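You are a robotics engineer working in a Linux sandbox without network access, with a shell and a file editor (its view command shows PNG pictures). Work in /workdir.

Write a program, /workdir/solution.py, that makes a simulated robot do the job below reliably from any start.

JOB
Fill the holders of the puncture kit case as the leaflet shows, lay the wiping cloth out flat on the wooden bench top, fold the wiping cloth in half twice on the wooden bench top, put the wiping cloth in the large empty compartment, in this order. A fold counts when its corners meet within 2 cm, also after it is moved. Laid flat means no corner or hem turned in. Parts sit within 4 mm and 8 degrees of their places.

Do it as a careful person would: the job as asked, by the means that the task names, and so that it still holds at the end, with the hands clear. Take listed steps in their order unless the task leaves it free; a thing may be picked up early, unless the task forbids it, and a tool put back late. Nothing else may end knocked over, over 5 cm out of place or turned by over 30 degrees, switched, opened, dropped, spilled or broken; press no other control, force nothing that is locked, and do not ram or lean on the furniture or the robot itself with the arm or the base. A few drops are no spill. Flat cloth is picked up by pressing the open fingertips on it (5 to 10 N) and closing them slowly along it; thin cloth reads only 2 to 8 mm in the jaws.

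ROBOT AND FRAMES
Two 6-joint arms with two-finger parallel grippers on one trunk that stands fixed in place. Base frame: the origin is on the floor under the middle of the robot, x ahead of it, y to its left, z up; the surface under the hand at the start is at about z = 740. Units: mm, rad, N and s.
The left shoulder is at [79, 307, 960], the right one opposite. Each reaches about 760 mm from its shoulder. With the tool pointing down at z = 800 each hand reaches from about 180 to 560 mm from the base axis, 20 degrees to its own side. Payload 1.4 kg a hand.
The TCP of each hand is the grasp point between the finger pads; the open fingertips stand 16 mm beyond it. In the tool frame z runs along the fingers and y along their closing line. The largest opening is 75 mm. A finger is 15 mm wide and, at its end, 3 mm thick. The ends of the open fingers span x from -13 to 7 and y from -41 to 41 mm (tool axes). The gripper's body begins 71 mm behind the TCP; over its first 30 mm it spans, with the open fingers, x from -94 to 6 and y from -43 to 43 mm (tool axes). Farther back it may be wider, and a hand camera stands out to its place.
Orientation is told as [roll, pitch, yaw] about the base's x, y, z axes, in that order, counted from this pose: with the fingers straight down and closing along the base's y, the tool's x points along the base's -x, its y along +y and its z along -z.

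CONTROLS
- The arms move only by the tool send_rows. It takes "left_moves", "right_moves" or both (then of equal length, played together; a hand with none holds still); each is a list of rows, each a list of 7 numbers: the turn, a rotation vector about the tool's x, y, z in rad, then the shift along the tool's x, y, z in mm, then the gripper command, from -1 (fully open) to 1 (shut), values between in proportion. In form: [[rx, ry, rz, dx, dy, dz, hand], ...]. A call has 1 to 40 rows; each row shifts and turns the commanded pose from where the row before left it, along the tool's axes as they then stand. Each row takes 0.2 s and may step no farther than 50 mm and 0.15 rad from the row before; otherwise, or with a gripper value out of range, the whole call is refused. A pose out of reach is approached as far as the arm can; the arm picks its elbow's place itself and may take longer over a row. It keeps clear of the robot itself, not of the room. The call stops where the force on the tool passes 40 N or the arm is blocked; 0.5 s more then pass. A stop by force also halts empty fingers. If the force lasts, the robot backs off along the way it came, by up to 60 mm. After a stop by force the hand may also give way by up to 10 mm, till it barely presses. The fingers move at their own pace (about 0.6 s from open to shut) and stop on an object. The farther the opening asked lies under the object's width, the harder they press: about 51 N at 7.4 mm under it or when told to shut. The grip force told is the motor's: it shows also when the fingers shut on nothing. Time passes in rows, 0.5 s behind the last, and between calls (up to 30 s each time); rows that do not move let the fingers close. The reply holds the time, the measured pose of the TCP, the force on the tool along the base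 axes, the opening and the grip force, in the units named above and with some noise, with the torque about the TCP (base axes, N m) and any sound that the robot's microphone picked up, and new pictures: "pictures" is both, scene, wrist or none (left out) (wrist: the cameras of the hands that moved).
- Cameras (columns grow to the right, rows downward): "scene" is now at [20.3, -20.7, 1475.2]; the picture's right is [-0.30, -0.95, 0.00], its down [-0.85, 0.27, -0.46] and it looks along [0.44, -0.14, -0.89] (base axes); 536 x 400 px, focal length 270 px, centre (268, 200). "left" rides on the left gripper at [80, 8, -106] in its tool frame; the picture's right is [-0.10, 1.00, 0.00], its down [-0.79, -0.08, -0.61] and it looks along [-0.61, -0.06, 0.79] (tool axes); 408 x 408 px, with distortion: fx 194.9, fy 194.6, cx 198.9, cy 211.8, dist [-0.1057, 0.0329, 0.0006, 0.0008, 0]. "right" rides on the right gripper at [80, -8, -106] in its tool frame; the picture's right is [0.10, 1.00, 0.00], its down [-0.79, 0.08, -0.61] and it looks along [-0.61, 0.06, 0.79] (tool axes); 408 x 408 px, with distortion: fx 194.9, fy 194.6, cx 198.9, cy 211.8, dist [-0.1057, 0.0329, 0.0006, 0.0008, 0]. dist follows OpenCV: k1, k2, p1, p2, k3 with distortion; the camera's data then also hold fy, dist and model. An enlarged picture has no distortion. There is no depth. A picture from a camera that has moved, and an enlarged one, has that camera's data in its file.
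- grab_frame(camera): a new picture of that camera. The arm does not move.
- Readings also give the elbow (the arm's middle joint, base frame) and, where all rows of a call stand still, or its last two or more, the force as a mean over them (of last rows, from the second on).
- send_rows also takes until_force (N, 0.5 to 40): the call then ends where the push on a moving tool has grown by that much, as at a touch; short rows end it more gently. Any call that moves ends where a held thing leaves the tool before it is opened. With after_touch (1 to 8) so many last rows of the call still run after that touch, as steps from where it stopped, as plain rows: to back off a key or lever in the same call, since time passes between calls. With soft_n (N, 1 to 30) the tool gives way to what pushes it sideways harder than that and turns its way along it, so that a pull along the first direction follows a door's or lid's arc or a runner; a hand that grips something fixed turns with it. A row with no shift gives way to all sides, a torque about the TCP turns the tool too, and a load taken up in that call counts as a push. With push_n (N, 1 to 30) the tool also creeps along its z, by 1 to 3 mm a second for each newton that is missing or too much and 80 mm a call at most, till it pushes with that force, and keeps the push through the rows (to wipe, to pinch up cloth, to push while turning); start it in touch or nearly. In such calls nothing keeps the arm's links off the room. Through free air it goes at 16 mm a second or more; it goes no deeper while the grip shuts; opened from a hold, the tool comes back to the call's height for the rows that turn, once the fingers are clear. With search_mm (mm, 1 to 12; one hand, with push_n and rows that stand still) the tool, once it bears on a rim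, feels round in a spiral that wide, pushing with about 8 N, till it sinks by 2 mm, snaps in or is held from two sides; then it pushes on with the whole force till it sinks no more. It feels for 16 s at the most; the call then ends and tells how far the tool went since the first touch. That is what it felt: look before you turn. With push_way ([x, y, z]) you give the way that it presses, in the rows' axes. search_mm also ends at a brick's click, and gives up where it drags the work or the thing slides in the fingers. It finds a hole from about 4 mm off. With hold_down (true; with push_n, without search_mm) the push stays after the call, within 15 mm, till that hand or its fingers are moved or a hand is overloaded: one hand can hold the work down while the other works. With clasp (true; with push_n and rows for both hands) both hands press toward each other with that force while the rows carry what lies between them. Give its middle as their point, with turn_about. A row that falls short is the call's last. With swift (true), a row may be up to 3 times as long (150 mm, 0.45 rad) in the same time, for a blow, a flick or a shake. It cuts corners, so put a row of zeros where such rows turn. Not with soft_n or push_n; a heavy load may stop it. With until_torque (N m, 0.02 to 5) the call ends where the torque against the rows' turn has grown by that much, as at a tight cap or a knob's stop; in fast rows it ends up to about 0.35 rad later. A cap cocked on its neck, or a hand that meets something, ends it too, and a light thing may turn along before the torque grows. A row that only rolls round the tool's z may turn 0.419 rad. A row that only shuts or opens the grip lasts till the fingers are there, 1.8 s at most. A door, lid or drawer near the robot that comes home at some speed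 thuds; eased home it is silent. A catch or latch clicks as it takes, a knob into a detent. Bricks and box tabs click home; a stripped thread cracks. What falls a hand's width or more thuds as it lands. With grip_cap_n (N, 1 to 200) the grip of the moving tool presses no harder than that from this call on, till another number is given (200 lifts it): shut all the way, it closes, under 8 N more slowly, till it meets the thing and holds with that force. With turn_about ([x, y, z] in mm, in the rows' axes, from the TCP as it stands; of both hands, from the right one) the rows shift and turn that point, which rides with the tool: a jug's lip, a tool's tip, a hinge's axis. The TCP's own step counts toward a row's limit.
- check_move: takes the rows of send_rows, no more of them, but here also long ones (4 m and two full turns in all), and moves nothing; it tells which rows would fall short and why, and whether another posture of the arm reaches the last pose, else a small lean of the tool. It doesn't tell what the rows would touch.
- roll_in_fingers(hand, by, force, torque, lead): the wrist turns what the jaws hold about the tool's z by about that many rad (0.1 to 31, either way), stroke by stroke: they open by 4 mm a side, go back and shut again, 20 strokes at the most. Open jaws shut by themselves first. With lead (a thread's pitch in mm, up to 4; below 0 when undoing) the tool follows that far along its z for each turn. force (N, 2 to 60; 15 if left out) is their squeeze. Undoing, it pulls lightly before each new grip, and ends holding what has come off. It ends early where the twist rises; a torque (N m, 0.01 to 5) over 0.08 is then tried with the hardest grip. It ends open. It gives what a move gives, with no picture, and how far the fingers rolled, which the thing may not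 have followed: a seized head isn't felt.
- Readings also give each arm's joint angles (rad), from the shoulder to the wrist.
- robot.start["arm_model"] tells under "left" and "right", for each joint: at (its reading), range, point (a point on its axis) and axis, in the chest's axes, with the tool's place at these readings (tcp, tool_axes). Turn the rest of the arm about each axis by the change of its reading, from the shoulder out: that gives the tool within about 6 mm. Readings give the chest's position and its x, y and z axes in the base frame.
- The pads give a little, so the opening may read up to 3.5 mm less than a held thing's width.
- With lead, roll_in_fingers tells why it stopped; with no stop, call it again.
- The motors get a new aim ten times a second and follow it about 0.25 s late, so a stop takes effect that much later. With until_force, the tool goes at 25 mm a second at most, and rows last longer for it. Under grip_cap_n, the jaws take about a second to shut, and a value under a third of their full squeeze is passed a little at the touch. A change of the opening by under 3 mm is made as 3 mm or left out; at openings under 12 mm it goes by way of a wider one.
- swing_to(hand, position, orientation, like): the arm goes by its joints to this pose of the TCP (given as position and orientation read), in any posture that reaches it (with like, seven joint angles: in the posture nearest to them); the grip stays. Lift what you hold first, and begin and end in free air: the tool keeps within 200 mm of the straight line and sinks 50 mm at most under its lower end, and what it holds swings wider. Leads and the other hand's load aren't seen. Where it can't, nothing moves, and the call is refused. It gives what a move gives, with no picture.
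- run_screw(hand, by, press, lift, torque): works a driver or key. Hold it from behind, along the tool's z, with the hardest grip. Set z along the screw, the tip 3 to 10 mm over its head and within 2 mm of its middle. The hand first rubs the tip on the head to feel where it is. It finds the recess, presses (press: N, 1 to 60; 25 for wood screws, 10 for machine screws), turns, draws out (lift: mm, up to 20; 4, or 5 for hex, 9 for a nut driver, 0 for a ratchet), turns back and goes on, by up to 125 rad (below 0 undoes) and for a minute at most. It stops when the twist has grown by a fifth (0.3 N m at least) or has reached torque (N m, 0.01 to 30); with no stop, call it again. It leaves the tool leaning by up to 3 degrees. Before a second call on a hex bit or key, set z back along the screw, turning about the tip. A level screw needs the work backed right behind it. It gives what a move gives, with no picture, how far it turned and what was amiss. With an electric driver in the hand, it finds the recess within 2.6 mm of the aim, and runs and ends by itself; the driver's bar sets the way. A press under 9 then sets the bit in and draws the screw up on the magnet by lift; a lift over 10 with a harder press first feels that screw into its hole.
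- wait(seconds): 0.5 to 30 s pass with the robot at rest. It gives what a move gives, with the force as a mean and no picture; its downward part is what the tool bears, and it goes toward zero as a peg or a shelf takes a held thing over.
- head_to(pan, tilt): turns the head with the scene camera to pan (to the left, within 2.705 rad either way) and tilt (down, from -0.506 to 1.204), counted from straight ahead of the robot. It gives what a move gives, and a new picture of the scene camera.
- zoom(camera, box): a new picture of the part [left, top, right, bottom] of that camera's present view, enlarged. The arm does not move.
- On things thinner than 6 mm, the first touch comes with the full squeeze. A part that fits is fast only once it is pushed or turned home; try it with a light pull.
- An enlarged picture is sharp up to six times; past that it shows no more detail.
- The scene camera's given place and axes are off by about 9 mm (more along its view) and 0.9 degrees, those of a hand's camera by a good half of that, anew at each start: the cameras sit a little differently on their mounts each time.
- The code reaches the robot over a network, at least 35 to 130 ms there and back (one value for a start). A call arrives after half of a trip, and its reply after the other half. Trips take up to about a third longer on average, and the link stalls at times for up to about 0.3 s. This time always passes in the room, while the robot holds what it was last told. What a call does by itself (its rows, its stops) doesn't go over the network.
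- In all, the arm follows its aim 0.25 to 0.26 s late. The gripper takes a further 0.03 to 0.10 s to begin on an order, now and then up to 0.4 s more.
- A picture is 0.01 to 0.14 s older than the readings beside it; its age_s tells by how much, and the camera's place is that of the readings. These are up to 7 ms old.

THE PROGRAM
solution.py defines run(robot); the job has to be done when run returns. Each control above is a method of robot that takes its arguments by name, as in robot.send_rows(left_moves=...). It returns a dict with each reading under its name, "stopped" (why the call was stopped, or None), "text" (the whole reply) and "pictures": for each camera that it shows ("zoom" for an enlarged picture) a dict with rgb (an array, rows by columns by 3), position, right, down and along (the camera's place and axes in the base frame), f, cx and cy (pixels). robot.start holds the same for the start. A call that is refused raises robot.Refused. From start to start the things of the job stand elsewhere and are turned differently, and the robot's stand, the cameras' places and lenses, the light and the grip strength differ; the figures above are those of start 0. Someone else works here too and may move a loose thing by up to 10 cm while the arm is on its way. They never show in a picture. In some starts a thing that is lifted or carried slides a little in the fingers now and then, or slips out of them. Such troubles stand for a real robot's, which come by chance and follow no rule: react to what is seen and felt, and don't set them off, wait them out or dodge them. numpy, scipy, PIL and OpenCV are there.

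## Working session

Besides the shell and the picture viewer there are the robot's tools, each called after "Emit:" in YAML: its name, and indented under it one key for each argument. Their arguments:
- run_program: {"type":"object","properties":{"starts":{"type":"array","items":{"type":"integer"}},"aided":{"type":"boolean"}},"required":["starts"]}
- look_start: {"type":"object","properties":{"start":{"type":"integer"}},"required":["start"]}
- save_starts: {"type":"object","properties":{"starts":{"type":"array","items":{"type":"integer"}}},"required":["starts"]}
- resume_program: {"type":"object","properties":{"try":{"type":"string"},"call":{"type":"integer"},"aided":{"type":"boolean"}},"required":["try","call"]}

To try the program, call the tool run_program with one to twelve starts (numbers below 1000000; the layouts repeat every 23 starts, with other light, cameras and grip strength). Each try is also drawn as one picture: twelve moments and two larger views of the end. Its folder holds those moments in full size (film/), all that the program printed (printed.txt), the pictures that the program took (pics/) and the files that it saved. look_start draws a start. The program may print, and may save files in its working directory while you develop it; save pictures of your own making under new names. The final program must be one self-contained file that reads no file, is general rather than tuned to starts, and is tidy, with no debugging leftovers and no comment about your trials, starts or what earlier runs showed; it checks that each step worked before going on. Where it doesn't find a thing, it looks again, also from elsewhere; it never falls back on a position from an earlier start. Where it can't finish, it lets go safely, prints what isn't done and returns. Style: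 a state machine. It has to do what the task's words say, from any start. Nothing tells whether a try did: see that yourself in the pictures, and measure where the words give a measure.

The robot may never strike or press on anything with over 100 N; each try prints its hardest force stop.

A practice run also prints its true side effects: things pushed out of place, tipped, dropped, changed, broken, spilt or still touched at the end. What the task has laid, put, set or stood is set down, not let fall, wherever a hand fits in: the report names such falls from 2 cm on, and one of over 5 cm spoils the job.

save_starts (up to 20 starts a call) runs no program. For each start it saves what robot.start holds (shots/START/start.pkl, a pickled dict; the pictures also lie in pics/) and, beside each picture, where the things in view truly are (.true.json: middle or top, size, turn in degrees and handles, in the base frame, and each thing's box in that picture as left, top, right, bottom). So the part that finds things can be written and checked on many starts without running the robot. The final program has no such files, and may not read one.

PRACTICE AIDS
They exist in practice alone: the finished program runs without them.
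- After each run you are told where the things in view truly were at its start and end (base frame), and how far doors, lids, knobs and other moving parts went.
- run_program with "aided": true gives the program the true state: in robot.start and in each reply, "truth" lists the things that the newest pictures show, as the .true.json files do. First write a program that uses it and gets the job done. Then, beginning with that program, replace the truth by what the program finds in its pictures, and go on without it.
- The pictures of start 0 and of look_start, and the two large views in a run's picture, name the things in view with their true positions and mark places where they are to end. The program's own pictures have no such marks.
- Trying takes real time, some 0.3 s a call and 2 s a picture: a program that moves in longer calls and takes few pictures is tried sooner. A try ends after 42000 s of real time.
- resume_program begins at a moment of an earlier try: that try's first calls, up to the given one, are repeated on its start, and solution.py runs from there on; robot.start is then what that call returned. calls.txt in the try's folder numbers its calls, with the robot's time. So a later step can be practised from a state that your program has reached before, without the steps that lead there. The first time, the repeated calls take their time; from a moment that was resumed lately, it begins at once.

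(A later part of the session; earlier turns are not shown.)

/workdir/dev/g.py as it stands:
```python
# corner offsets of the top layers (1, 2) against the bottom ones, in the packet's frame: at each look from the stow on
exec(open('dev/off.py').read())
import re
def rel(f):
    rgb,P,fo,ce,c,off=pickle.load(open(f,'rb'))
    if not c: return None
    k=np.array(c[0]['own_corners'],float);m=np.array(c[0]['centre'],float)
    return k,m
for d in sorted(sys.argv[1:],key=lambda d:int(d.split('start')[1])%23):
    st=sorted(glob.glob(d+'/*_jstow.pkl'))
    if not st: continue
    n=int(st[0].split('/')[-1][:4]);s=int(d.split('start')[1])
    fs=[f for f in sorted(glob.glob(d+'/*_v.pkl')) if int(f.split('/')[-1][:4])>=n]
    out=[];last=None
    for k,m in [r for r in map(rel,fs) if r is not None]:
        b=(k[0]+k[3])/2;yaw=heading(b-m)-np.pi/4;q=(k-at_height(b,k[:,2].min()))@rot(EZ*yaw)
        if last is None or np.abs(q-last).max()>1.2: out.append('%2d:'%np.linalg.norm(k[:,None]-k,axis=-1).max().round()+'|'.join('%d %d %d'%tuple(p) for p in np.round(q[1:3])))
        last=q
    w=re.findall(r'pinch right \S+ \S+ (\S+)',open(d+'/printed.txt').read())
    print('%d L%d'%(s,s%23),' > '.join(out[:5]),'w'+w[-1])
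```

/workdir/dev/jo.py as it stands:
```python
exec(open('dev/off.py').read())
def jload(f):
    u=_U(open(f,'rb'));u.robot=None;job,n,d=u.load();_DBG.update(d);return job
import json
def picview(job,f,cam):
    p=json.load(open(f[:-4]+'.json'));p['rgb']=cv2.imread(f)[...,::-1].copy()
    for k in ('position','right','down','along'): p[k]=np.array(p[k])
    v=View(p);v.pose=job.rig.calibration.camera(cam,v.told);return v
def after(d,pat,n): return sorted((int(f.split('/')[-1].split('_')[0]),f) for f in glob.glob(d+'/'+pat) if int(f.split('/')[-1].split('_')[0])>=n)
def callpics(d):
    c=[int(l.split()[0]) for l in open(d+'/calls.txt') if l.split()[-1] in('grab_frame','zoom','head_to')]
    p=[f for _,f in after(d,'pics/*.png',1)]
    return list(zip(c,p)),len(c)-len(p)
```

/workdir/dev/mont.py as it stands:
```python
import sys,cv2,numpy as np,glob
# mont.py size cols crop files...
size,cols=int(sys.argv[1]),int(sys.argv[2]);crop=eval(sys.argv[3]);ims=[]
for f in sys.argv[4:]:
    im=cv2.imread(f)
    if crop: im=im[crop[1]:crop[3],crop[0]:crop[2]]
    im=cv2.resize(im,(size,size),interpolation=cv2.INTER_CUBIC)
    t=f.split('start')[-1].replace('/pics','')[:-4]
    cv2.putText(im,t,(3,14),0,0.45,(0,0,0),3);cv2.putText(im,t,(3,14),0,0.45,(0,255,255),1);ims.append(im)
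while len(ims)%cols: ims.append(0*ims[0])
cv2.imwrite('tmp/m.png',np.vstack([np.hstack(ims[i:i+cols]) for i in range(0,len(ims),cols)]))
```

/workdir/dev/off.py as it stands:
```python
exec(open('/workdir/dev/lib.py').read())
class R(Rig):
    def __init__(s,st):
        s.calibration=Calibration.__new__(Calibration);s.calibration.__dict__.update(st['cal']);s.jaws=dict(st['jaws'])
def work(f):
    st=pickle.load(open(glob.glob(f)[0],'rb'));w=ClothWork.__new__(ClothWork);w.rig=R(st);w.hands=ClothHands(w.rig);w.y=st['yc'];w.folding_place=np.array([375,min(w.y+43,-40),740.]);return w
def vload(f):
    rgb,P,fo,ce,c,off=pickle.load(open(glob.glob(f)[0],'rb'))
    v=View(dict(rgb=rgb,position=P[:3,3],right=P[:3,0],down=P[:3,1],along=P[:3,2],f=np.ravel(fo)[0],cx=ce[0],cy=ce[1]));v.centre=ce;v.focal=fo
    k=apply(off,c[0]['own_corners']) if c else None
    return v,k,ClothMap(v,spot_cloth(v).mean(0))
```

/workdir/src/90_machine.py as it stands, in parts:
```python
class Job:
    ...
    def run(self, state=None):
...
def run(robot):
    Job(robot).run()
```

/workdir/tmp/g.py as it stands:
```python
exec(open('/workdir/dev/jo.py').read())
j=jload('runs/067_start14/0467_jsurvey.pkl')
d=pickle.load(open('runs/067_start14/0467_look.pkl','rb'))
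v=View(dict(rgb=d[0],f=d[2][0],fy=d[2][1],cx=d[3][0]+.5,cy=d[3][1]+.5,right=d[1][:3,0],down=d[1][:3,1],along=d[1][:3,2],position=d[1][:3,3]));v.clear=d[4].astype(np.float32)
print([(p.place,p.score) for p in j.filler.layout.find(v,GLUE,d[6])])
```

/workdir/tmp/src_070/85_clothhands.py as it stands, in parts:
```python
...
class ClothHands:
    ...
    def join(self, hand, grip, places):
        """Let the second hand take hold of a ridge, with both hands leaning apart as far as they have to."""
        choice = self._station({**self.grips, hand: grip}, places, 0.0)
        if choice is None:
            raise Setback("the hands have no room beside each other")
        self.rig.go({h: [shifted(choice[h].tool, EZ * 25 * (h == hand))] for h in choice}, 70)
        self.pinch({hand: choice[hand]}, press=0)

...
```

Emit:
run_program:
  starts: [138,139,140,141,142,143,144,145,146,147,148,149]

```text
start 138: the program ran to its end; ended at 855 s after 557 calls; force stops 0; side effects: none; picture: runs/103_start138/film.png
truly, at the start (base frame, mm): puncture kit case middle [422.0, -237.0, 751.0], turned -80.0 degrees; tyre lever middle [430.0, 115.0, 754.0], turned -154.0 degrees; tyre lever middle [375.0, 1.0, 755.0], turned -99.0 degrees; gas cartridge middle [381.0, 44.0, 760.0], turned -99.0 degrees; gas cartridge middle [368.0, -45.0, 760.0], turned -99.0 degrees; patch tin middle [240.0, -18.0, 760.0], turned -99.0 degrees; spoke key middle [251.0, 51.0, 757.0], turned -99.0 degrees; glue bottle middle [305.0, 110.0, 775.0], turned -87.0 degrees; wiping cloth middle [620.0, 58.0, 755.0], its own corners [[685.0, 81.0, 741.0], [686.0, 8.0, 741.0], [523.0, 1.0, 743.0], [595.0, 186.0, 741.0]], 31% lying open; large empty compartment top [516.0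, -221.0, 744.0], turned -80.0 degrees; torch middle [439.0, 594.0, 970.0], turned 1.0 degrees; puncture parts board middle [319.0, 31.0, 746.0], turned -99.0 degrees
truly, at the end (base frame, mm): puncture kit case middle [419.0, -242.0, 751.0], turned -79.0 degrees; tyre lever middle [351.0, -230.0, 750.0], turned -79.0 degrees; tyre lever middle [342.0, -185.0, 750.0], turned -79.0 degrees; gas cartridge middle [368.0, -322.0, 755.0], turned 101.0 degrees; gas cartridge middle [358.0, -276.0, 755.0], turned -79.0 degrees; patch tin middle [252.0, -212.0, 755.0], turned -142.0 degrees; spoke key middle [266.0, -280.0, 752.0], turned -166.0 degrees; glue bottle middle [277.0, -338.0, 770.0], turned -162.0 degrees; wiping cloth middle [510.0, -217.0, 748.0], its own corners [[557.0, -137.0, 747.0], [553.0, -137.0, 754.0], [561.0, -144.0, 752.0], [555.0, -138.0, 745.0]], 26% lying open; wooden bench top top [590.0, -400.0, 740.0], turned -90.0 degrees; large empty compartment top [513.0, -224.0, 744.0], turned -79.0 degrees; torch middle [439.0, 594.0, 970.0], turned 1.0 degrees
The kit is packed.

start 139: the program ran to its end; ended at 878 s after 559 calls; force stops 0; side effects: none; picture: runs/103_start139/film.png
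truly, at the start (base frame, mm): puncture kit case middle [389.0, -122.0, 751.0], turned 118.0 degrees; tyre lever middle [337.0, 268.0, 755.0], turned -74.0 degrees; tyre lever middle [330.0, 153.0, 755.0], turned -90.0 degrees; gas cartridge middle [330.0, 197.0, 760.0], turned -90.0 degrees; gas cartridge middle [330.0, 107.0, 760.0], turned -90.0 degrees; patch tin middle [200.0, 114.0, 760.0], turned -90.0 degrees; spoke key middle [200.0, 184.0, 757.0], turned -90.0 degrees; glue bottle middle [225.0, 242.0, 775.0], turned -52.0 degrees; wiping cloth middle [610.0, 237.0, 761.0], its own corners [[646.0, 266.0, 741.0], [678.0, 196.0, 741.0], [530.0, 184.0, 741.0], [574.0, 355.0, 741.0]], 32% lying open; wooden bench top top [540.0, -250.0, 740.0], turned -90.0 degrees; large empty compartment top [304.0, -167.0, 744.0], turned 118.0 degrees; puncture parts board middle [270.0, 175.0, 746.0], turned -90.0 degrees
truly, at the end (base frame, mm): puncture kit case middle [382.0, -127.0, 751.0], turned 120.0 degrees; tyre lever middle [449.0, -113.0, 750.0], turned 120.0 degrees; tyre lever middle [472.0, -153.0, 750.0], turned 120.0 degrees; gas cartridge middle [427.0, -74.0, 755.0], turned 118.0 degrees; gas cartridge middle [403.0, -34.0, 755.0], turned 119.0 degrees; patch tin middle [549.0, -101.0, 755.0], turned 179.0 degrees; spoke key middle [515.0, -40.0, 752.0], turned -177.0 degrees; glue bottle middle [486.0, 12.0, 770.0], turned 159.0 degrees; wiping cloth middle [291.0, -165.0, 749.0], its own corners [[320.0, -76.0, 747.0], [304.0, -83.0, 757.0], [315.0, -84.0, 759.0], [320.0, -78.0, 745.0]], 26% lying open; wooden bench top top [540.0, -250.0, 740.0], turned -90.0 degrees; large empty compartment top [299.0, -175.0, 744.0], turned 120.0 degrees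; puncture parts board middle [270.0, 175.0, 746.0], turned -90.0 degrees
The kit is packed.

start 140: the program ran to its end; ended at 783 s after 517 calls; force stops 0; side effects: none; picture: runs/103_start140/film.png
truly, at the start (base frame, mm): puncture kit case middle [339.0, -52.0, 751.0], turned -91.0 degrees; tyre lever middle [395.0, 105.0, 755.0], turned -90.0 degrees; tyre lever middle [330.0, 153.0, 755.0], turned -90.0 degrees; gas cartridge middle [330.0, 197.0, 760.0], turned -90.0 degrees; gas cartridge middle [284.0, 100.0, 760.0], turned -61.0 degrees; patch tin middle [349.0, 258.0, 760.0], turned -45.0 degrees; spoke key middle [248.0, 238.0, 757.0], turned 10.0 degrees; glue bottle middle [182.0, 129.0, 775.0], turned -170.0 degrees; wiping cloth middle [555.0, 296.0, 757.0], its own corners [[578.0, 324.0, 744.0], [626.0, 273.0, 741.0], [494.0, 244.0, 741.0], [462.0, 387.0, 739.0]], 27% lying open; wooden bench top top [540.0, -250.0, 740.0], turned -90.0 degrees; large empty compartment top [435.0, -54.0, 744.0], turned -91.0 degrees; puncture parts board middle [270.0, 175.0, 746.0], turned -90.0 degrees
truly, at the end (base frame, mm): puncture kit case middle [346.0, -53.0, 751.0], turned -89.0 degrees; tyre lever middle [280.0, -31.0, 750.0], turned -88.0 degrees; tyre lever middle [279.0, 14.0, 750.0], turned -89.0 degrees; gas cartridge middle [281.0, -77.0, 755.0], turned -89.0 degrees; gas cartridge middle [281.0, -123.0, 755.0], turned -89.0 degrees; patch tin middle [186.0, 4.0, 755.0], turned -90.0 degrees; spoke key middle [189.0, -66.0, 752.0], turned -42.0 degrees; glue bottle middle [189.0, -125.0, 770.0], turned -128.0 degrees; wiping cloth middle [432.0, -46.0, 748.0], its own corners [[484.0, 29.0, 748.0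], [488.0, 19.0, 756.0], [495.0, 12.0, 758.0], [495.0, 21.0, 745.0]], 26% lying open; wooden bench top top [540.0, -250.0, 740.0], turned -90.0 degrees; large empty compartment top [442.0, -51.0, 744.0], turned -89.0 degrees; puncture parts board middle [270.0, 175.0, 746.0], turned -90.0 degrees
The kit is packed.

start 141: the program ran to its end; ended at 799 s after 494 calls; force stops 0; side effects: none; picture: runs/103_start141/film.png
truly, at the start (base frame, mm): puncture kit case middle [405.0, 43.0, 751.0], turned -99.0 degrees; tyre lever middle [410.0, 389.0, 755.0], turned -95.0 degrees; tyre lever middle [403.0, 299.0, 755.0], turned -95.0 degrees; gas cartridge middle [254.0, 332.0, 760.0], turned -10.0 degrees; gas cartridge middle [399.0, 253.0, 760.0], turned -95.0 degrees; patch tin middle [306.0, 260.0, 760.0], turned -108.0 degrees; spoke key middle [314.0, 348.0, 757.0], turned -84.0 degrees; glue bottle middle [325.0, 407.0, 775.0], turned 8.0 degrees; wiping cloth middle [566.0, 362.0, 757.0], its own corners [[594.0, 386.0, 741.0], [639.0, 339.0, 741.0], [472.0, 297.0, 741.0], [508.0, 484.0, 741.0]], 31% lying open; wooden bench top top [590.0, -100.0, 740.0], turned -90.0 degrees; large empty compartment top [500.0, 28.0, 744.0], turned -99.0 degrees; puncture parts board middle [345.0, 326.0, 746.0], turned -95.0 degrees
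truly, at the end (base frame, mm): puncture kit case middle [414.0, 61.0, 751.0], turned -100.0 degrees; tyre lever middle [351.0, 94.0, 750.0], turned -100.0 degrees; tyre lever middle [359.0, 139.0, 750.0], turned -100.0 degrees; gas cartridge middle [339.0, 4.0, 755.0], turned 82.0 degrees; gas cartridge middle [344.0, 49.0, 755.0], turned -100.0 degrees; patch tin middle [268.0, 147.0, 755.0], turned -145.0 degrees; spoke key middle [257.0, 78.0, 752.0], turned -152.0 degrees; glue bottle middle [247.0, 20.0, 770.0], turned -54.0 degrees; wiping cloth middle [498.0, 49.0, 748.0], its own corners [[572.0, 108.0, 747.0], [568.0, 109.0, 748.0], [572.0, 94.0, 752.0], [571.0, 104.0, 745.0]], 26% lying open; wooden bench top top [590.0, -100.0, 740.0], turned -90.0 degrees; large empty compartment top [509.0, 45.0, 744.0], turned -100.0 degrees; puncture parts board middle [345.0, 326.0, 746.0], turned -95.0 degrees
The kit is packed.

start 142: the program ran to its end; ended at 757 s after 510 calls; force stops 0; side effects: none; picture: runs/103_start142/film.png
truly, at the start (base frame, mm): puncture kit case middle [402.0, 99.0, 751.0], turned -89.0 degrees; tyre lever middle [377.0, 389.0, 755.0], turned -91.0 degrees; tyre lever middle [375.0, 299.0, 755.0], turned -91.0 degrees; gas cartridge middle [295.0, 396.0, 760.0], turned 173.0 degrees; gas cartridge middle [374.0, 252.0, 760.0], turned -91.0 degrees; patch tin middle [244.0, 263.0, 760.0], turned -91.0 degrees; spoke key middle [245.0, 333.0, 757.0], turned -91.0 degrees; glue bottle middle [247.0, 392.0, 775.0], turned -91.0 degrees; wiping cloth middle [573.0, 433.0, 753.0], its own corners [[617.0, 457.0, 744.0], [635.0, 392.0, 741.0], [452.0, 383.0, 741.0], [500.0, 545.0, 722.0]], 32%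 lying open; wooden bench top top [590.0, -100.0, 740.0], turned -90.0 degrees; large empty compartment top [498.0, 101.0, 744.0], turned -89.0 degrees; puncture parts board middle [315.0, 322.0, 746.0], turned -91.0 degrees
truly, at the end (base frame, mm): puncture kit case middle [410.0, 96.0, 751.0], turned -90.0 degrees; tyre lever middle [345.0, 118.0, 750.0], turned -90.0 degrees; tyre lever middle [343.0, 164.0, 750.0], turned -90.0 degrees; gas cartridge middle [345.0, 28.0, 755.0], turned -90.0 degrees; gas cartridge middle [345.0, 74.0, 755.0], turned -90.0 degrees; patch tin middle [253.0, 157.0, 755.0], turned -117.0 degrees; spoke key middle [252.0, 87.0, 752.0], turned -150.0 degrees; glue bottle middle [252.0, 29.0, 770.0], turned 174.0 degrees; wiping cloth middle [500.0, 99.0, 748.0], its own corners [[563.0, 168.0, 748.0], [560.0, 165.0, 758.0], [566.0, 157.0, 752.0], [562.0, 166.0, 745.0]], 27% lying open; wooden bench top top [590.0, -100.0, 740.0], turned -90.0 degrees; large empty compartment top [506.0, 96.0, 744.0], turned -90.0 degrees; puncture parts board middle [315.0, 322.0, 746.0], turned -91.0 degrees
The kit is packed.

start 143: the program ran to its end; ended at 830 s after 561 calls; force stops 0; side effects: none; picture: runs/103_start143/film.png
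truly, at the start (base frame, mm): puncture kit case middle [438.0, -147.0, 751.0], turned -87.0 degrees; tyre lever middle [327.0, 201.0, 755.0], turned -78.0 degrees; tyre lever middle [369.0, 103.0, 755.0], turned -94.0 degrees; gas cartridge middle [371.0, 147.0, 760.0], turned -94.0 degrees; gas cartridge middle [366.0, 57.0, 760.0], turned -94.0 degrees; patch tin middle [254.0, 51.0, 760.0], turned -81.0 degrees; spoke key middle [264.0, 117.0, 757.0], turned 52.0 degrees; glue bottle middle [227.0, 219.0, 775.0], turned 13.0 degrees; wiping cloth middle [609.0, 244.0, 756.0], its own corners [[634.0, 284.0, 741.0], [673.0, 223.0, 741.0], [537.0, 170.0, 741.0], [514.0, 338.0, 734.0]], 28% lying open; wooden bench top top [590.0, -300.0, 740.0], turned -90.0 degrees; large empty compartment top [533.0, -142.0, 744.0], turned -87.0 degrees; puncture parts board middle [310.0, 129.0, 746.0], turned -94.0 degrees
truly, at the end (base frame, mm): puncture kit case middle [439.0, -149.0, 751.0], turned -87.0 degrees; tyre lever middle [371.0, -130.0, 750.0], turned -87.0 degrees; tyre lever middle [370.0, -84.0, 750.0], turned -86.0 degrees; gas cartridge middle [376.0, -176.0, 755.0], turned -87.0 degrees; gas cartridge middle [378.0, -222.0, 755.0], turned -87.0 degrees; patch tin middle [278.0, -96.0, 755.0], turned -96.0 degrees; spoke key middle [283.0, -167.0, 752.0], turned 22.0 degrees; glue bottle middle [285.0, -225.0, 770.0], turned 71.0 degrees; wiping cloth middle [529.0, -136.0, 748.0], its own corners [[589.0, -63.0, 747.0], [584.0, -67.0, 757.0], [590.0, -72.0, 754.0], [588.0, -67.0, 745.0]], 26% lying open; wooden bench top top [590.0, -300.0, 740.0], turned -90.0 degrees; large empty compartment top [535.0, -144.0, 744.0], turned -87.0 degrees; puncture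 parts board middle [310.0, 129.0, 746.0], turned -94.0 degrees
The kit is packed.

start 144: the program ran to its end; ended at 903 s after 594 calls; force stops 0; side effects: none; picture: runs/103_start144/film.png
truly, at the start (base frame, mm): puncture kit case middle [453.0, -196.0, 751.0], turned -105.0 degrees; tyre lever middle [475.0, 170.0, 754.0], turned -110.0 degrees; tyre lever middle [439.0, 48.0, 755.0], turned -89.0 degrees; gas cartridge middle [438.0, 92.0, 760.0], turned -89.0 degrees; gas cartridge middle [484.0, -6.0, 760.0], turned -105.0 degrees; patch tin middle [310.0, 6.0, 760.0], turned -89.0 degrees; spoke key middle [308.0, 76.0, 757.0], turned -89.0 degrees; glue bottle middle [342.0, 152.0, 775.0], turned -35.0 degrees; wiping cloth middle [689.0, 132.0, 756.0], its own corners [[745.0, 161.0, 741.0], [758.0, 89.0, 741.0], [627.0, 53.0, 743.0], [675.0, 258.0, 741.0]], 32% lying open; large empty compartment top [546.0, -220.0, 744.0], turned -105.0 degrees; torch middle [489.0, 644.0, 970.0], turned 1.0 degrees; puncture parts board middle [378.0, 69.0, 746.0], turned -89.0 degrees
truly, at the end (base frame, mm): puncture kit case middle [453.0, -197.0, 751.0], turned -104.0 degrees; tyre lever middle [406.0, -113.0, 750.0], turned -104.0 degrees; tyre lever middle [394.0, -160.0, 750.0], turned -103.0 degrees; gas cartridge middle [374.0, -248.0, 755.0], turned -104.0 degrees; gas cartridge middle [385.0, -203.0, 755.0], turned -104.0 degrees; patch tin middle [314.0, -101.0, 755.0], turned -112.0 degrees; spoke key middle [298.0, -169.0, 752.0], turned -141.0 degrees; glue bottle middle [284.0, -226.0, 770.0], turned 163.0 degrees; wiping cloth middle [539.0, -214.0, 749.0], its own corners [[607.0, -151.0, 747.0], [601.0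, -147.0, 755.0], [605.0, -156.0, 753.0], [606.0, -153.0, 745.0]], 26% lying open; wooden bench top top [640.0, -350.0, 740.0], turned -90.0 degrees; large empty compartment top [546.0, -220.0, 744.0], turned -104.0 degrees
Setback in place: the tyre lever does not sit in its holder
The kit is packed.

start 145: the program ran to its end; ended at 777 s after 507 calls; force stops 0; side effects: none; picture: runs/103_start145/film.png
truly, at the start (base frame, mm): puncture kit case middle [450.0, -86.0, 751.0], turned -94.0 degrees; tyre lever middle [369.0, 239.0, 755.0], turned -90.0 degrees; tyre lever middle [370.0, 149.0, 755.0], turned -90.0 degrees; gas cartridge middle [370.0, 193.0, 760.0], turned -90.0 degrees; gas cartridge middle [370.0, 103.0, 760.0], turned -90.0 degrees; patch tin middle [240.0, 110.0, 760.0], turned -90.0 degrees; spoke key middle [240.0, 180.0, 757.0], turned -90.0 degrees; glue bottle middle [265.0, 233.0, 775.0], turned 167.0 degrees; wiping cloth middle [622.0, 235.0, 752.0], its own corners [[654.0, 244.0, 743.0], [671.0, 186.0, 741.0], [503.0, 199.0, 743.0], [598.0, 364.0, 742.0]], 33% lying open; wooden bench top top [590.0, -250.0, 740.0], turned -90.0 degrees; large empty compartment top [546.0, -92.0, 744.0], turned -94.0 degrees; puncture parts board middle [310.0, 171.0, 746.0], turned -90.0 degrees
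truly, at the end (base frame, mm): puncture kit case middle [453.0, -90.0, 751.0], turned -94.0 degrees; tyre lever middle [388.0, -62.0, 750.0], turned -93.0 degrees; tyre lever middle [392.0, -17.0, 750.0], turned -94.0 degrees; gas cartridge middle [382.0, -155.0, 755.0], turned -94.0 degrees; gas cartridge middle [385.0, -107.0, 755.0], turned -94.0 degrees; patch tin middle [300.0, -18.0, 755.0], turned -94.0 degrees; spoke key middle [295.0, -88.0, 752.0], turned -111.0 degrees; glue bottle middle [291.0, -146.0, 770.0], turned -144.0 degrees; wiping cloth middle [537.0, -88.0, 748.0], its own corners [[589.0, -9.0, 747.0], [592.0, -15.0, 758.0], [601.0, -27.0, 751.0], [594.0, -14.0, 745.0]], 26% lying open; wooden bench top top [590.0, -250.0, 740.0], turned -90.0 degrees; large empty compartment top [548.0, -97.0, 744.0], turned -94.0 degrees; puncture parts board middle [310.0, 171.0, 746.0], turned -90.0 degrees
The kit is packed.

start 146: the program ran to its end; ended at 2383 s after 1540 calls; force stops 0; side effects: none; picture: runs/103_start146/film.png
truly, at the start (base frame, mm): puncture kit case middle [418.0, -48.0, 751.0], turned -79.0 degrees; tyre lever middle [362.0, 328.0, 752.0], turned 75.0 degrees; tyre lever middle [356.0, 201.0, 755.0], turned -89.0 degrees; gas cartridge middle [355.0, 245.0, 760.0], turned -89.0 degrees; gas cartridge middle [357.0, 155.0, 760.0], turned -89.0 degrees; patch tin middle [227.0, 160.0, 760.0], turned -89.0 degrees; spoke key middle [253.0, 217.0, 757.0], turned 157.0 degrees; glue bottle middle [225.0, 289.0, 775.0], turned -89.0 degrees; wiping cloth middle [631.0, 326.0, 756.0], its own corners [[668.0, 349.0, 741.0], [681.0, 277.0, 741.0], [528.0, 265.0, 742.0], [602.0, 439.0, 705.0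]], 33% lying open; wooden bench top top [590.0, -200.0, 740.0], turned -90.0 degrees; large empty compartment top [512.0, -29.0, 744.0], turned -79.0 degrees; puncture parts board middle [296.0, 222.0, 746.0], turned -89.0 degrees
truly, at the end (base frame, mm): puncture kit case middle [420.0, -52.0, 751.0], turned -79.0 degrees; tyre lever middle [352.0, -43.0, 750.0], turned -79.0 degrees; tyre lever middle [344.0, 3.0, 750.0], turned -80.0 degrees; gas cartridge middle [359.0, -87.0, 755.0], turned -79.0 degrees; gas cartridge middle [368.0, -133.0, 755.0], turned -80.0 degrees; patch tin middle [254.0, -20.0, 755.0], turned -86.0 degrees; spoke key middle [267.0, -90.0, 752.0], turned 119.0 degrees; glue bottle middle [277.0, -148.0, 770.0], turned -78.0 degrees; wiping cloth middle [508.0, -27.0, 748.0], its own corners [[554.0, 54.0, 747.0], [550.0, 53.0, 757.0], [559.0, 44.0, 755.0], [555.0, 52.0, 745.0]], 27% lying open; wooden bench top top [590.0, -200.0, 740.0], turned -90.0 degrees; large empty compartment top [515.0, -34.0, 744.0], turned -79.0 degrees; puncture parts board middle [296.0, 222.0, 746.0], turned -89.0 degrees
Setback in place: the patch tin does not sit in its holder
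Setback in pick: a move was stopped: stopped in row 2 (right hand): the held thing left the tool; the commanded pose is now the measured one
The kit is packed.

start 147: the program ran to its end; ended at 1217 s after 752 calls; force stops 0; side effects: none; picture: runs/103_start147/film.png
truly, at the start (base frame, mm): puncture kit case middle [404.0, -262.0, 751.0], turned -75.0 degrees; tyre lever middle [338.0, 110.0, 755.0], turned -113.0 degrees; tyre lever middle [380.0, 3.0, 755.0], turned -90.0 degrees; gas cartridge middle [520.0, 53.0, 751.0], turned -37.0 degrees; gas cartridge middle [355.0, -43.0, 760.0], turned 90.0 degrees; patch tin middle [266.0, -28.0, 760.0], turned -91.0 degrees; spoke key middle [451.0, -41.0, 755.0], turned -16.0 degrees; glue bottle middle [238.0, 167.0, 753.0], turned 0.0 degrees; wiping cloth middle [643.0, 116.0, 757.0], its own corners [[665.0, 154.0, 741.0], [726.0, 106.0, 741.0], [583.0, 24.0, 742.0], [556.0, 221.0, 741.0]], 31% lying open; wooden bench top top [590.0, -400.0, 740.0], turned -90.0 degrees; large empty compartment top [497.0, -237.0, 744.0], turned -75.0 degrees; torch middle [439.0, 594.0, 970.0], turned 1.0 degrees; puncture parts board middle [320.0, 25.0, 746.0], turned -90.0 degrees
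truly, at the end (base frame, mm): puncture kit case middle [399.0, -265.0, 751.0], turned -73.0 degrees; tyre lever middle [330.0, -261.0, 750.0], turned -72.0 degrees; tyre lever middle [316.0, -217.0, 750.0], turned -72.0 degrees; gas cartridge middle [343.0, -305.0, 755.0], turned 108.0 degrees; gas cartridge middle [356.0, -349.0, 755.0], turned 108.0 degrees; patch tin middle [230.0, -252.0, 755.0], turned -140.0 degrees; spoke key middle [251.0, -319.0, 752.0], turned -82.0 degrees; glue bottle middle [268.0, -375.0, 770.0], turned 96.0 degrees; wiping cloth middle [489.0, -232.0, 748.0], its own corners [[527.0, -146.0, 747.0], [517.0, -142.0, 750.0], [526.0, -150.0, 750.0], [528.0, -149.0, 745.0]], 27% lying open; wooden bench top top [590.0, -400.0, 740.0], turned -90.0 degrees; large empty compartment top [491.0, -237.0, 744.0], turned -73.0 degrees; torch middle [439.0, 594.0, 970.0], turned 1.0 degrees
Setback in pick: the gas cartridge was not gripped
Setback in pick: the gas cartridge is not where it was seen
Setback in place: the spoke key does not sit in its holder
Setback in pick: the spoke key is not where it was seen
Setback in pick: the spoke key is not where it was seen
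The kit is packed.

start 148: the program ran to its end; ended at 866 s after 531 calls; force stops 0; side effects: none; picture: runs/103_start148/film.png
truly, at the start (base frame, mm): puncture kit case middle [348.0, -202.0, 751.0], turned 79.0 degrees; tyre lever middle [309.0, 177.0, 754.0], turned -63.0 degrees; tyre lever middle [321.0, 52.0, 755.0], turned -96.0 degrees; gas cartridge middle [326.0, 95.0, 760.0], turned -96.0 degrees; gas cartridge middle [316.0, 6.0, 760.0], turned -96.0 degrees; patch tin middle [188.0, 27.0, 760.0], turned -96.0 degrees; spoke key middle [212.0, 110.0, 757.0], turned 169.0 degrees; glue bottle middle [182.0, 177.0, 775.0], turned 125.0 degrees; wiping cloth middle [583.0, 184.0, 760.0], its own corners [[623.0, 199.0, 741.0], [648.0, 104.0, 741.0], [474.0, 149.0, 743.0], [558.0, 297.0, 716.0]], 27% lying open; wooden bench top top [540.0, -350.0, 740.0], turned -90.0 degrees; large empty compartment top [254.0, -184.0, 744.0], turned 79.0 degrees; puncture parts board middle [264.0, 80.0, 746.0], turned -96.0 degrees
truly, at the end (base frame, mm): puncture kit case middle [357.0, -203.0, 751.0], turned 78.0 degrees; tyre lever middle [408.0, -283.0, 750.0], turned 78.0 degrees; tyre lever middle [418.0, -238.0, 750.0], turned 78.0 degrees; gas cartridge middle [435.0, -149.0, 755.0], turned -101.0 degrees; gas cartridge middle [427.0, -194.0, 755.0], turned 78.0 degrees; patch tin middle [499.0, -295.0, 755.0], turned -148.0 degrees; spoke key middle [513.0, -227.0, 752.0], turned -128.0 degrees; glue bottle middle [526.0, -169.0, 770.0], turned 109.0 degrees; wiping cloth middle [261.0, -174.0, 748.0], its own corners [[338.0, -120.0, 747.0], [329.0, -114.0, 752.0], [333.0, -125.0, 750.0], [338.0, -123.0, 745.0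]], 26% lying open; wooden bench top top [540.0, -350.0, 740.0], turned -90.0 degrees; large empty compartment top [263.0, -183.0, 744.0], turned 78.0 degrees; torch middle [389.0, 644.0, 970.0], turned 1.0 degrees
The kit is packed.

start 149: the program ran to its end; ended at 810 s after 531 calls; force stops 0; side effects: none; picture: runs/103_start149/film.png
truly, at the start (base frame, mm): puncture kit case middle [453.0, -28.0, 751.0], turned -99.0 degrees; tyre lever middle [367.0, 325.0, 754.0], turned -34.0 degrees; tyre lever middle [385.0, 202.0, 755.0], turned -93.0 degrees; gas cartridge middle [387.0, 245.0, 760.0], turned -93.0 degrees; gas cartridge middle [383.0, 155.0, 760.0], turned -93.0 degrees; patch tin middle [268.0, 177.0, 760.0], turned 42.0 degrees; spoke key middle [289.0, 240.0, 757.0], turned 93.0 degrees; glue bottle middle [291.0, 293.0, 775.0], turned -9.0 degrees; wiping cloth middle [601.0, 311.0, 757.0], its own corners [[632.0, 347.0, 745.0], [666.0, 295.0, 741.0], [518.0, 282.0, 741.0], [532.0, 416.0, 741.0]], 28% lying open; wooden bench top top [590.0, -200.0, 740.0], turned -90.0 degrees; large empty compartment top [547.0, -44.0, 744.0], turned -99.0 degrees; puncture parts board middle [326.0, 226.0, 746.0], turned -93.0 degrees
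truly, at the end (base frame, mm): puncture kit case middle [448.0, -38.0, 751.0], turned -100.0 degrees; tyre lever middle [388.0, -4.0, 750.0], turned -100.0 degrees; tyre lever middle [397.0, 41.0, 750.0], turned -100.0 degrees; gas cartridge middle [370.0, -95.0, 755.0], turned -100.0 degrees; gas cartridge middle [379.0, -50.0, 755.0], turned -100.0 degrees; patch tin middle [304.0, 49.0, 755.0], turned 36.0 degrees; spoke key middle [290.0, -19.0, 752.0], turned 50.0 degrees; glue bottle middle [280.0, -77.0, 770.0], turned -63.0 degrees; wiping cloth middle [526.0, -44.0, 748.0], its own corners [[593.0, 16.0, 747.0], [585.0, 7.0, 753.0], [597.0, 14.0, 751.0], [592.0, 13.0, 745.0]], 26% lying open; wooden bench top top [590.0, -200.0, 740.0], turned -90.0 degrees; large empty compartment top [542.0, -56.0, 744.0], turned -100.0 degrees; puncture parts board middle [326.0, 226.0, 746.0], turned -93.0 degrees
The kit is packed.
```

```bash
cd /workdir; ls runs/103_start138; ls runs/103_start138/film | head -30; cp solution.py tmp/solution_103.py; df -h . | tail -1
```

```text
calls.txt
film
film.png
pics
printed.txt
solution.py
00_0s.png
01_85s.png
02_177s.png
03_333s.png
04_464s.png
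05_608s.png
06_666s.png
07_742s.png
08_787s.png
09_807s.png
10_808s.png
11_855s.png
/dev/vda        252G   11G   71G  14% /
```

```bash
cd /workdir && cat > dev/u.py <<'E'
# unaided results, transcribed: start: middle, corners
import numpy as np,sys
def show(s,v):
    m=np.array(v[:2],float);k=np.array(v[2:],float).reshape(4,3);b=(k[0]+k[3])/2;a=np.arctan2(*(b[:2]-m)[::-1])-np.pi/4
    R=np.array([[np.cos(a),-np.sin(a),0],[np.sin(a),np.cos(a),0],[0,0,1]]);q=(k-[b[0],b[1],k[:,2].min()])@R
    D=np.linalg.norm(k[:,None]-k,axis=-1);H=np.linalg.norm((k[:,None]-k)[...,:2],axis=-1)
    print('%d L%-2d all %.1f level %.1f partners %.1f '%(s,s%23,D.max(),H.max(),max(D[i,(i+1)%4] for i in range(4))),' | '.join('%3d %3d %2d'%tuple(p) for p in np.round(q[:3])))
for l in open('dev/u.txt'):
    v=list(map(int,l.split()))
    if v[0]>=int(sys.argv[1]): show(v[0],v[1:])
E
cat > dev/u.txt <<'E'
138 510 -217 557 -137 747 553 -137 754 561 -144 752 555 -138 745
139 291 -165 320 -76 747 304 -83 757 315 -84 759 320 -78 745
140 432 -46 484 29 748 488 19 756 495 12 758 495 21 745
141 498 49 572 108 747 568 109 748 572 94 752 571 104 745
142 500 99 563 168 748 560 165 758 566 157 752 562 166 745
143 529 -136 589 -63 747 584 -67 757 590 -72 754 588 -67 745
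144 539 -214 607 -151 747 601 -147 755 605 -156 753 606 -153 745
145 537 -88 589 -9 747 592 -15 758 601 -27 751 594 -14 745
146 508 -27 554 54 747 550 53 757 559 44 755 555 52 745
147 489 -232 527 -146 747 517 -142 750 526 -150 750 528 -149 745
148 261 -174 338 -120 747 329 -114 752 333 -125 750 338 -123 745
149 526 -44 593 16 747 585 7 753 597 14 751 592 13 745
E
python3 dev/u.py 0; python3 dev/g.py runs/101* runs/100*
```

```text
138 L0  all 11.0 level 10.6 partners 11.0    1   0  2 |  -3   1  9 |   3  -8  7
139 L1  all 20.6 level 17.5 partners 20.1    0   1  2 | -17   2 12 |  -8  -4 14
140 L2  all 22.6 level 20.2 partners 15.8   -5   5  3 |  -2  -6 11 |   4 -14 13
141 L3  all 16.0 level 15.5 partners 16.0    0   2  2 |  -4   3  3 |   2 -12  7
142 L4  all 13.2 level 11.4 partners 12.1    1   1  3 |  -3  -2 13 |   3 -10  7
143 L5  all 12.6 level 9.1 partners 11.9    1   2  2 |  -5  -2 12 |   1  -7  9
144 L6  all 12.7 level 9.8 partners 10.8    0   1  2 |  -6   5 10 |  -1  -4  8
145 L7  all 22.0 level 21.6 partners 16.6   -2   3  2 |   0  -4 13 |   7 -17  6
146 L8  all 13.7 level 12.7 partners 13.4    0   1  2 |  -4   1 12 |   2 -10 10
147 L9  all 14.0 level 13.0 partners 12.0    0   2  2 |  -8   9  5 |  -2  -2  5
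148 L10 all 14.5 level 12.7 partners 11.9    0   1  2 | -10   6  7 |  -4  -4  5
149 L11 all 14.0 level 13.9 partners 14.0    0   2  2 |  -7  -8  8 |   5   0  6
115 L0 12:1 7 5|8 5 6 > 12:1 6 6|7 4 7 > 11:-3 4 10|2 -4 7 w8.6
116 L1 15:-5 6 11|3 3 14 > 19:-9 0 12|2 -14 14 w8.0
93 L1 24:-20 8 9|-2 9 13 > 28:-22 4 11|-1 -15 15 w8.6
117 L2 16:-5 4 11|2 1 15 > 15:-7 1 12|1 -3 15 > 22:-10 -1 12|0 -16 15 > 25:-10 -1 13|5 -21 12 w8.1
94 L2 15:0 -2 11|4 -3 14 > 20:-7 -7 12|2 -15 13 w8.8
120 L5 15:-3 7 9|2 7 12 > 13:-4 5 10|2 2 11 > 15:-8 1 12|-2 -5 8 w8.0
97 L5 16:4 6 7|7 6 10 > 13:2 2 9|4 1 11 > 10:2 3 8|4 1 9 w3.3
124 L9  8:-2 4 4|3 1 6 >  9:-4 4 4|-2 -4 8 >  9:-3 3 4|-1 -5 8 w8.6
101 L9  8:0 7 4|5 3 5 > 13:-2 6 5|2 -6 7 w8.6
126 L11 16:-1 -7 11|4 -6 15 > 17:-2 -7 11|3 -8 15 > 22:-7 -6 12|-1 -15 16 w8.6
103 L11 15:-3 -2 11|1 -2 15 > 21:-9 -4 12|-2 -16 15 w7.9
127 L12 19:-7 0 11|0 7 17 > 17:-8 -1 11|0 2 16 > 18:-12 -3 12|-4 -6 12 w8.4
129 L14 20:-3 -1 13|6 -4 19 > 22:-4 -4 14|5 -7 20 > 25:-9 -8 16|0 -15 20 w8.6
106 L14 20:-5 0 15|3 2 20 > 23:-12 -7 17|0 -12 20 > 22:-11 -7 17|1 -12 19 w3.2
109 L17 12:2 5 4|7 6 5 >  9:0 4 4|4 3 6 w3.1
133 L18 11:-2 6 6|4 4 7 > 12:-2 5 8|4 3 9 > 14:-7 2 11|-2 -7 7 w8.6
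134 L19 17:-4 7 9|3 8 13 > 13:-4 5 10|4 3 11 > 17:-9 0 13|4 -8 6 w8.7
111 L19 17:0 5 10|5 8 13 > 16:-9 1 12|-6 -8 5 w3.7
112 L20  9:-1 5 4|5 4 5 > 11:-4 3 4|1 -7 6 w8.1
136 L21 16:-2 5 9|3 7 13 > 15:-3 4 10|4 4 13 > 14:-7 1 12|3 -6 9 w8.3
113 L21 14:-5 2 10|0 3 13 > 16:-9 -1 12|1 -12 5 w7.7
137 L22 14:0 7 7|2 9 9 > 12:0 7 7|2 7 9 > 12:-4 1 11|1 -8 7 w8.0
114 L22 15:0 5 6|5 7 9 > 16:-4 2 10|4 -12 8 w3.2
```

View /workdir/runs/103_start146/film.png

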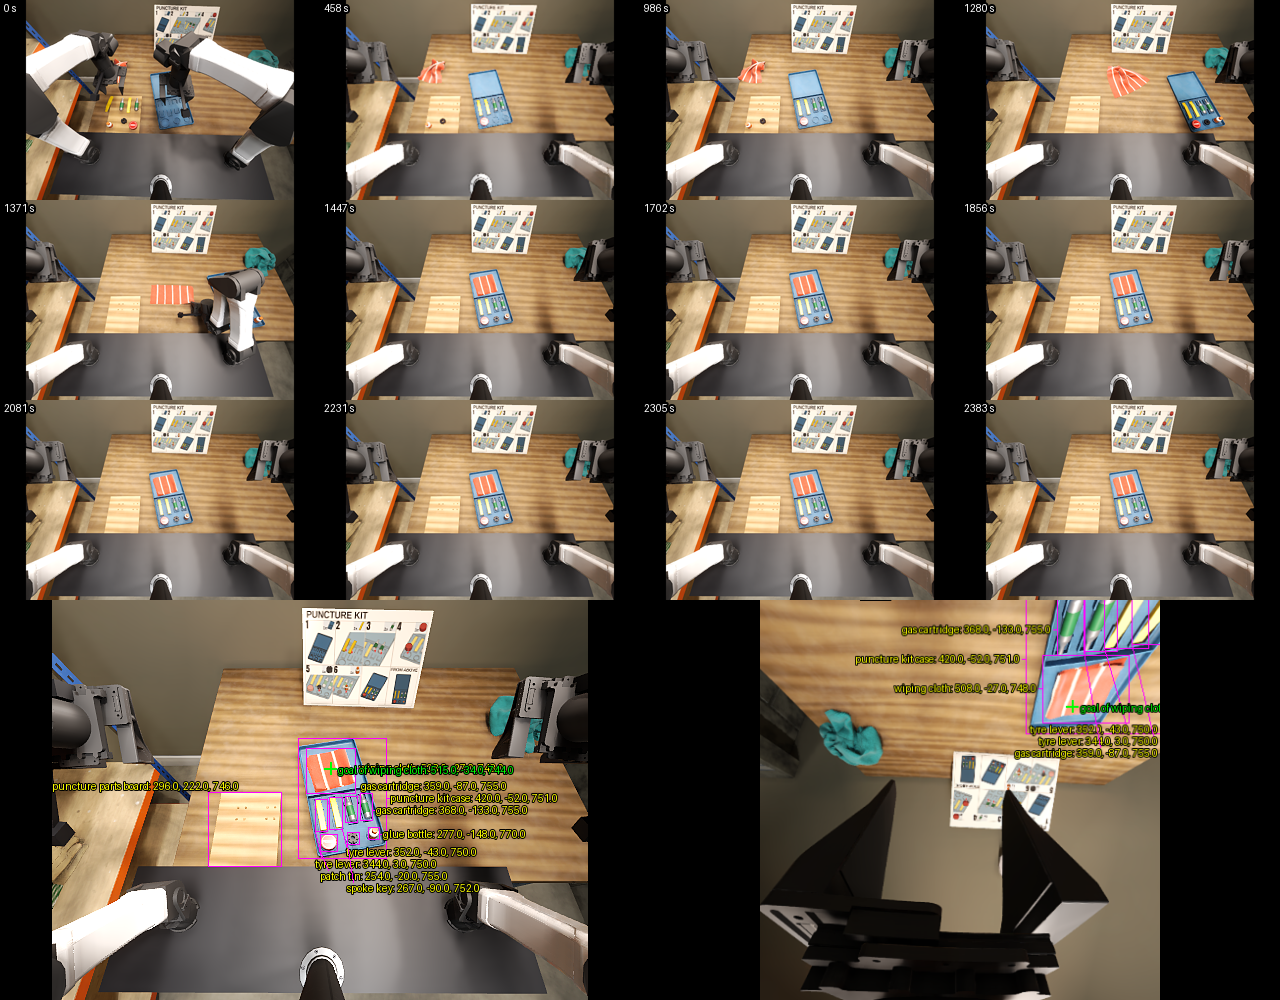

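```bash
cd /workdir && cat src/20*.py | sed -n 1,95p; cat > tmp/t.py <<'E'
exec(open('dev/jo.py').read())
d='runs/103_start146'
cp,dd=callpics(d);print(dd)
z=[p for c,p in cp if 'zoom' in p]
import subprocess
subprocess.run(['python3','dev/mont.py','300','4','None']+z[-12:])
E
python3 tmp/t.py
```

```text
# ----------------------------------------------------------------------------- pictures

class View:
    """A picture with its camera's lens and pose."""

    def __init__(self, picture):
        self.rgb = np.asarray(picture["rgb"], np.float32)
        self.focal = np.array([picture["f"], picture.get("fy", picture["f"])])
        self.centre = np.array([picture["cx"], picture["cy"]]) - 0.5
        self.dist = np.asarray(picture.get("dist", np.zeros(5)), float)
        u, _, vt = np.linalg.svd(np.c_[picture["right"], picture["down"], picture["along"]])
        self.told = pose(u @ vt, picture["position"])
        self.pose = self.told
        self.size = np.array(self.rgb.shape[1::-1])
        self.clear = np.ones(self.rgb.shape[:2], np.float32)
        self.smooth = cv2.GaussianBlur(self.rgb, (0, 0), 0.8)

    def project(self, points):
        local = (points - self.pose[:3, 3]) @ self.pose[:3, :3]
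        xy = np.clip(local[..., :2] / np.maximum(local[..., 2:], 1.0), -8, 8)
        if self.dist.any():
            k1, k2, p1, p2 = self.dist[:4]
            r2 = (xy ** 2).sum(-1, keepdims=True)
            skew = 2 * (xy @ [p2, p1])[..., None]
            xy = xy * (1 + k1 * r2 + k2 * r2 ** 2 + skew) + r2 * [p2, p1]
        return xy * self.focal + self.centre

    def on_level(self, pixels, z):
        """The points at height z that these pixels show."""
        xy = (np.asarray(pixels, float) - self.centre) / self.focal
        if self.dist.any():
            xy = cv2.undistortPoints(xy.reshape(-1, 1, 2), np.eye(3), self.dist).reshape(xy.shape)
        rays = xy @ self.pose[:3, :2].T + self.pose[:3, 2]
        return self.pose[:3, 3] + rays * (z - self.pose[2, 3]) / np.minimum(rays[..., 2:], -0.02)

    def scale_at(self, point):
        """Pixels per mm."""
        return self.focal[0] / max((point - self.pose[:3, 3]) @ self.pose[:3, 2], 50.0)

    def shows(self, pixels, margin=3):
        inside = ((pixels > margin) & (pixels < self.size - 1 - margin)).all(-1)
        return inside & (sample(self.clear, pixels) > 0.99)

    def faces(self, points):
        return (points - self.pose[:3, 3]) @ self.pose[:3, 2] > 30

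    def cover(self, solids, margin=0):
        """A mask of where convex solids appear."""
        mask = np.zeros(self.rgb.shape[:2], np.uint8)
        for solid in solids:
            hull = cv2.convexHull(np.round(self.project(solid)).astype(np.int32))
            cv2.fillConvexPoly(mask, hull, 1)
            if margin:
                cv2.polylines(mask, [hull], True, 1, 2 * margin + 1)
        return mask > 0

    def hide(self, solids, margin=3):
        self.clear[self.cover(solids, margin)] = 0

    @cached_property
    def blueness(self):
        return (self.smooth[..., 2] - self.smooth[..., 0]) / (self.smooth.sum(-1) + 45)

    @cached_property
    def light(self):
        return cv2.GaussianBlur(((self.rgb[..., 1:] / 255) ** 2.2).mean(-1), (0, 0), 0.8)

    @cached_property
    def shades(self):
        """Each pixel's cell in a 16 x 16 x 16 table of colours."""
        redness, warmth = np.arcsinh(4 * np.array(hues(self.smooth)))
        cells = np.stack([6 + 4 * redness, 6 + 4 * warmth, np.sqrt(self.smooth.max(-1))], -1)
        return np.clip(cells, 0, 15).astype(int) @ [256, 16, 1]

    @cached_property
    def colours(self):
        """Masks of the parts' colours, judged against the wood in the picture."""
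        red, green, blue = np.moveaxis(self.smooth, -1, 0)
        redness, warmth = hues(self.smooth)
        value, depth = self.smooth.max(-1), redness + warmth
        yellowness, orangeness = (2 * green - red - blue) / (green + 150), (red - blue) / (red + 150)
        wood = is_wood(self.smooth) & (self.clear > 0) & (value > 50)

        def of_wood(image, percent, usual):
            return np.percentile(image[wood], percent) if wood.mean() > 0.15 else usual

        yellow = (warmth > 0.9) | (yellowness > of_wood(yellowness, 80, 0.07) + 0.055)
        orange = (depth > 1.5) | (orangeness > of_wood(orangeness, 80, 0.2) + 0.07)
        black = (value < 0.6 * of_wood(value, 50, 130)) & (np.abs(depth + 0.08) < 0.35) & (redness > -0.25)
        pale = np.abs(depth + 0.08) < 0.08 + 0.45 * of_wood(depth, 30, 0.5)
        return {"yellow": yellow & (redness < 0.32 * warmth) & (redness > -0.2) & (warmth > 0.2),
                "orange": orange & (redness > 0.32 * warmth) & (redness < 1.25 * warmth) & (value > 50),
                "green": (redness < -0.2) & (warmth > 0.1),
                "red": (redness > 0.3) & (redness > 0.15 + 1.2 * warmth) & (value > 25),
0
```

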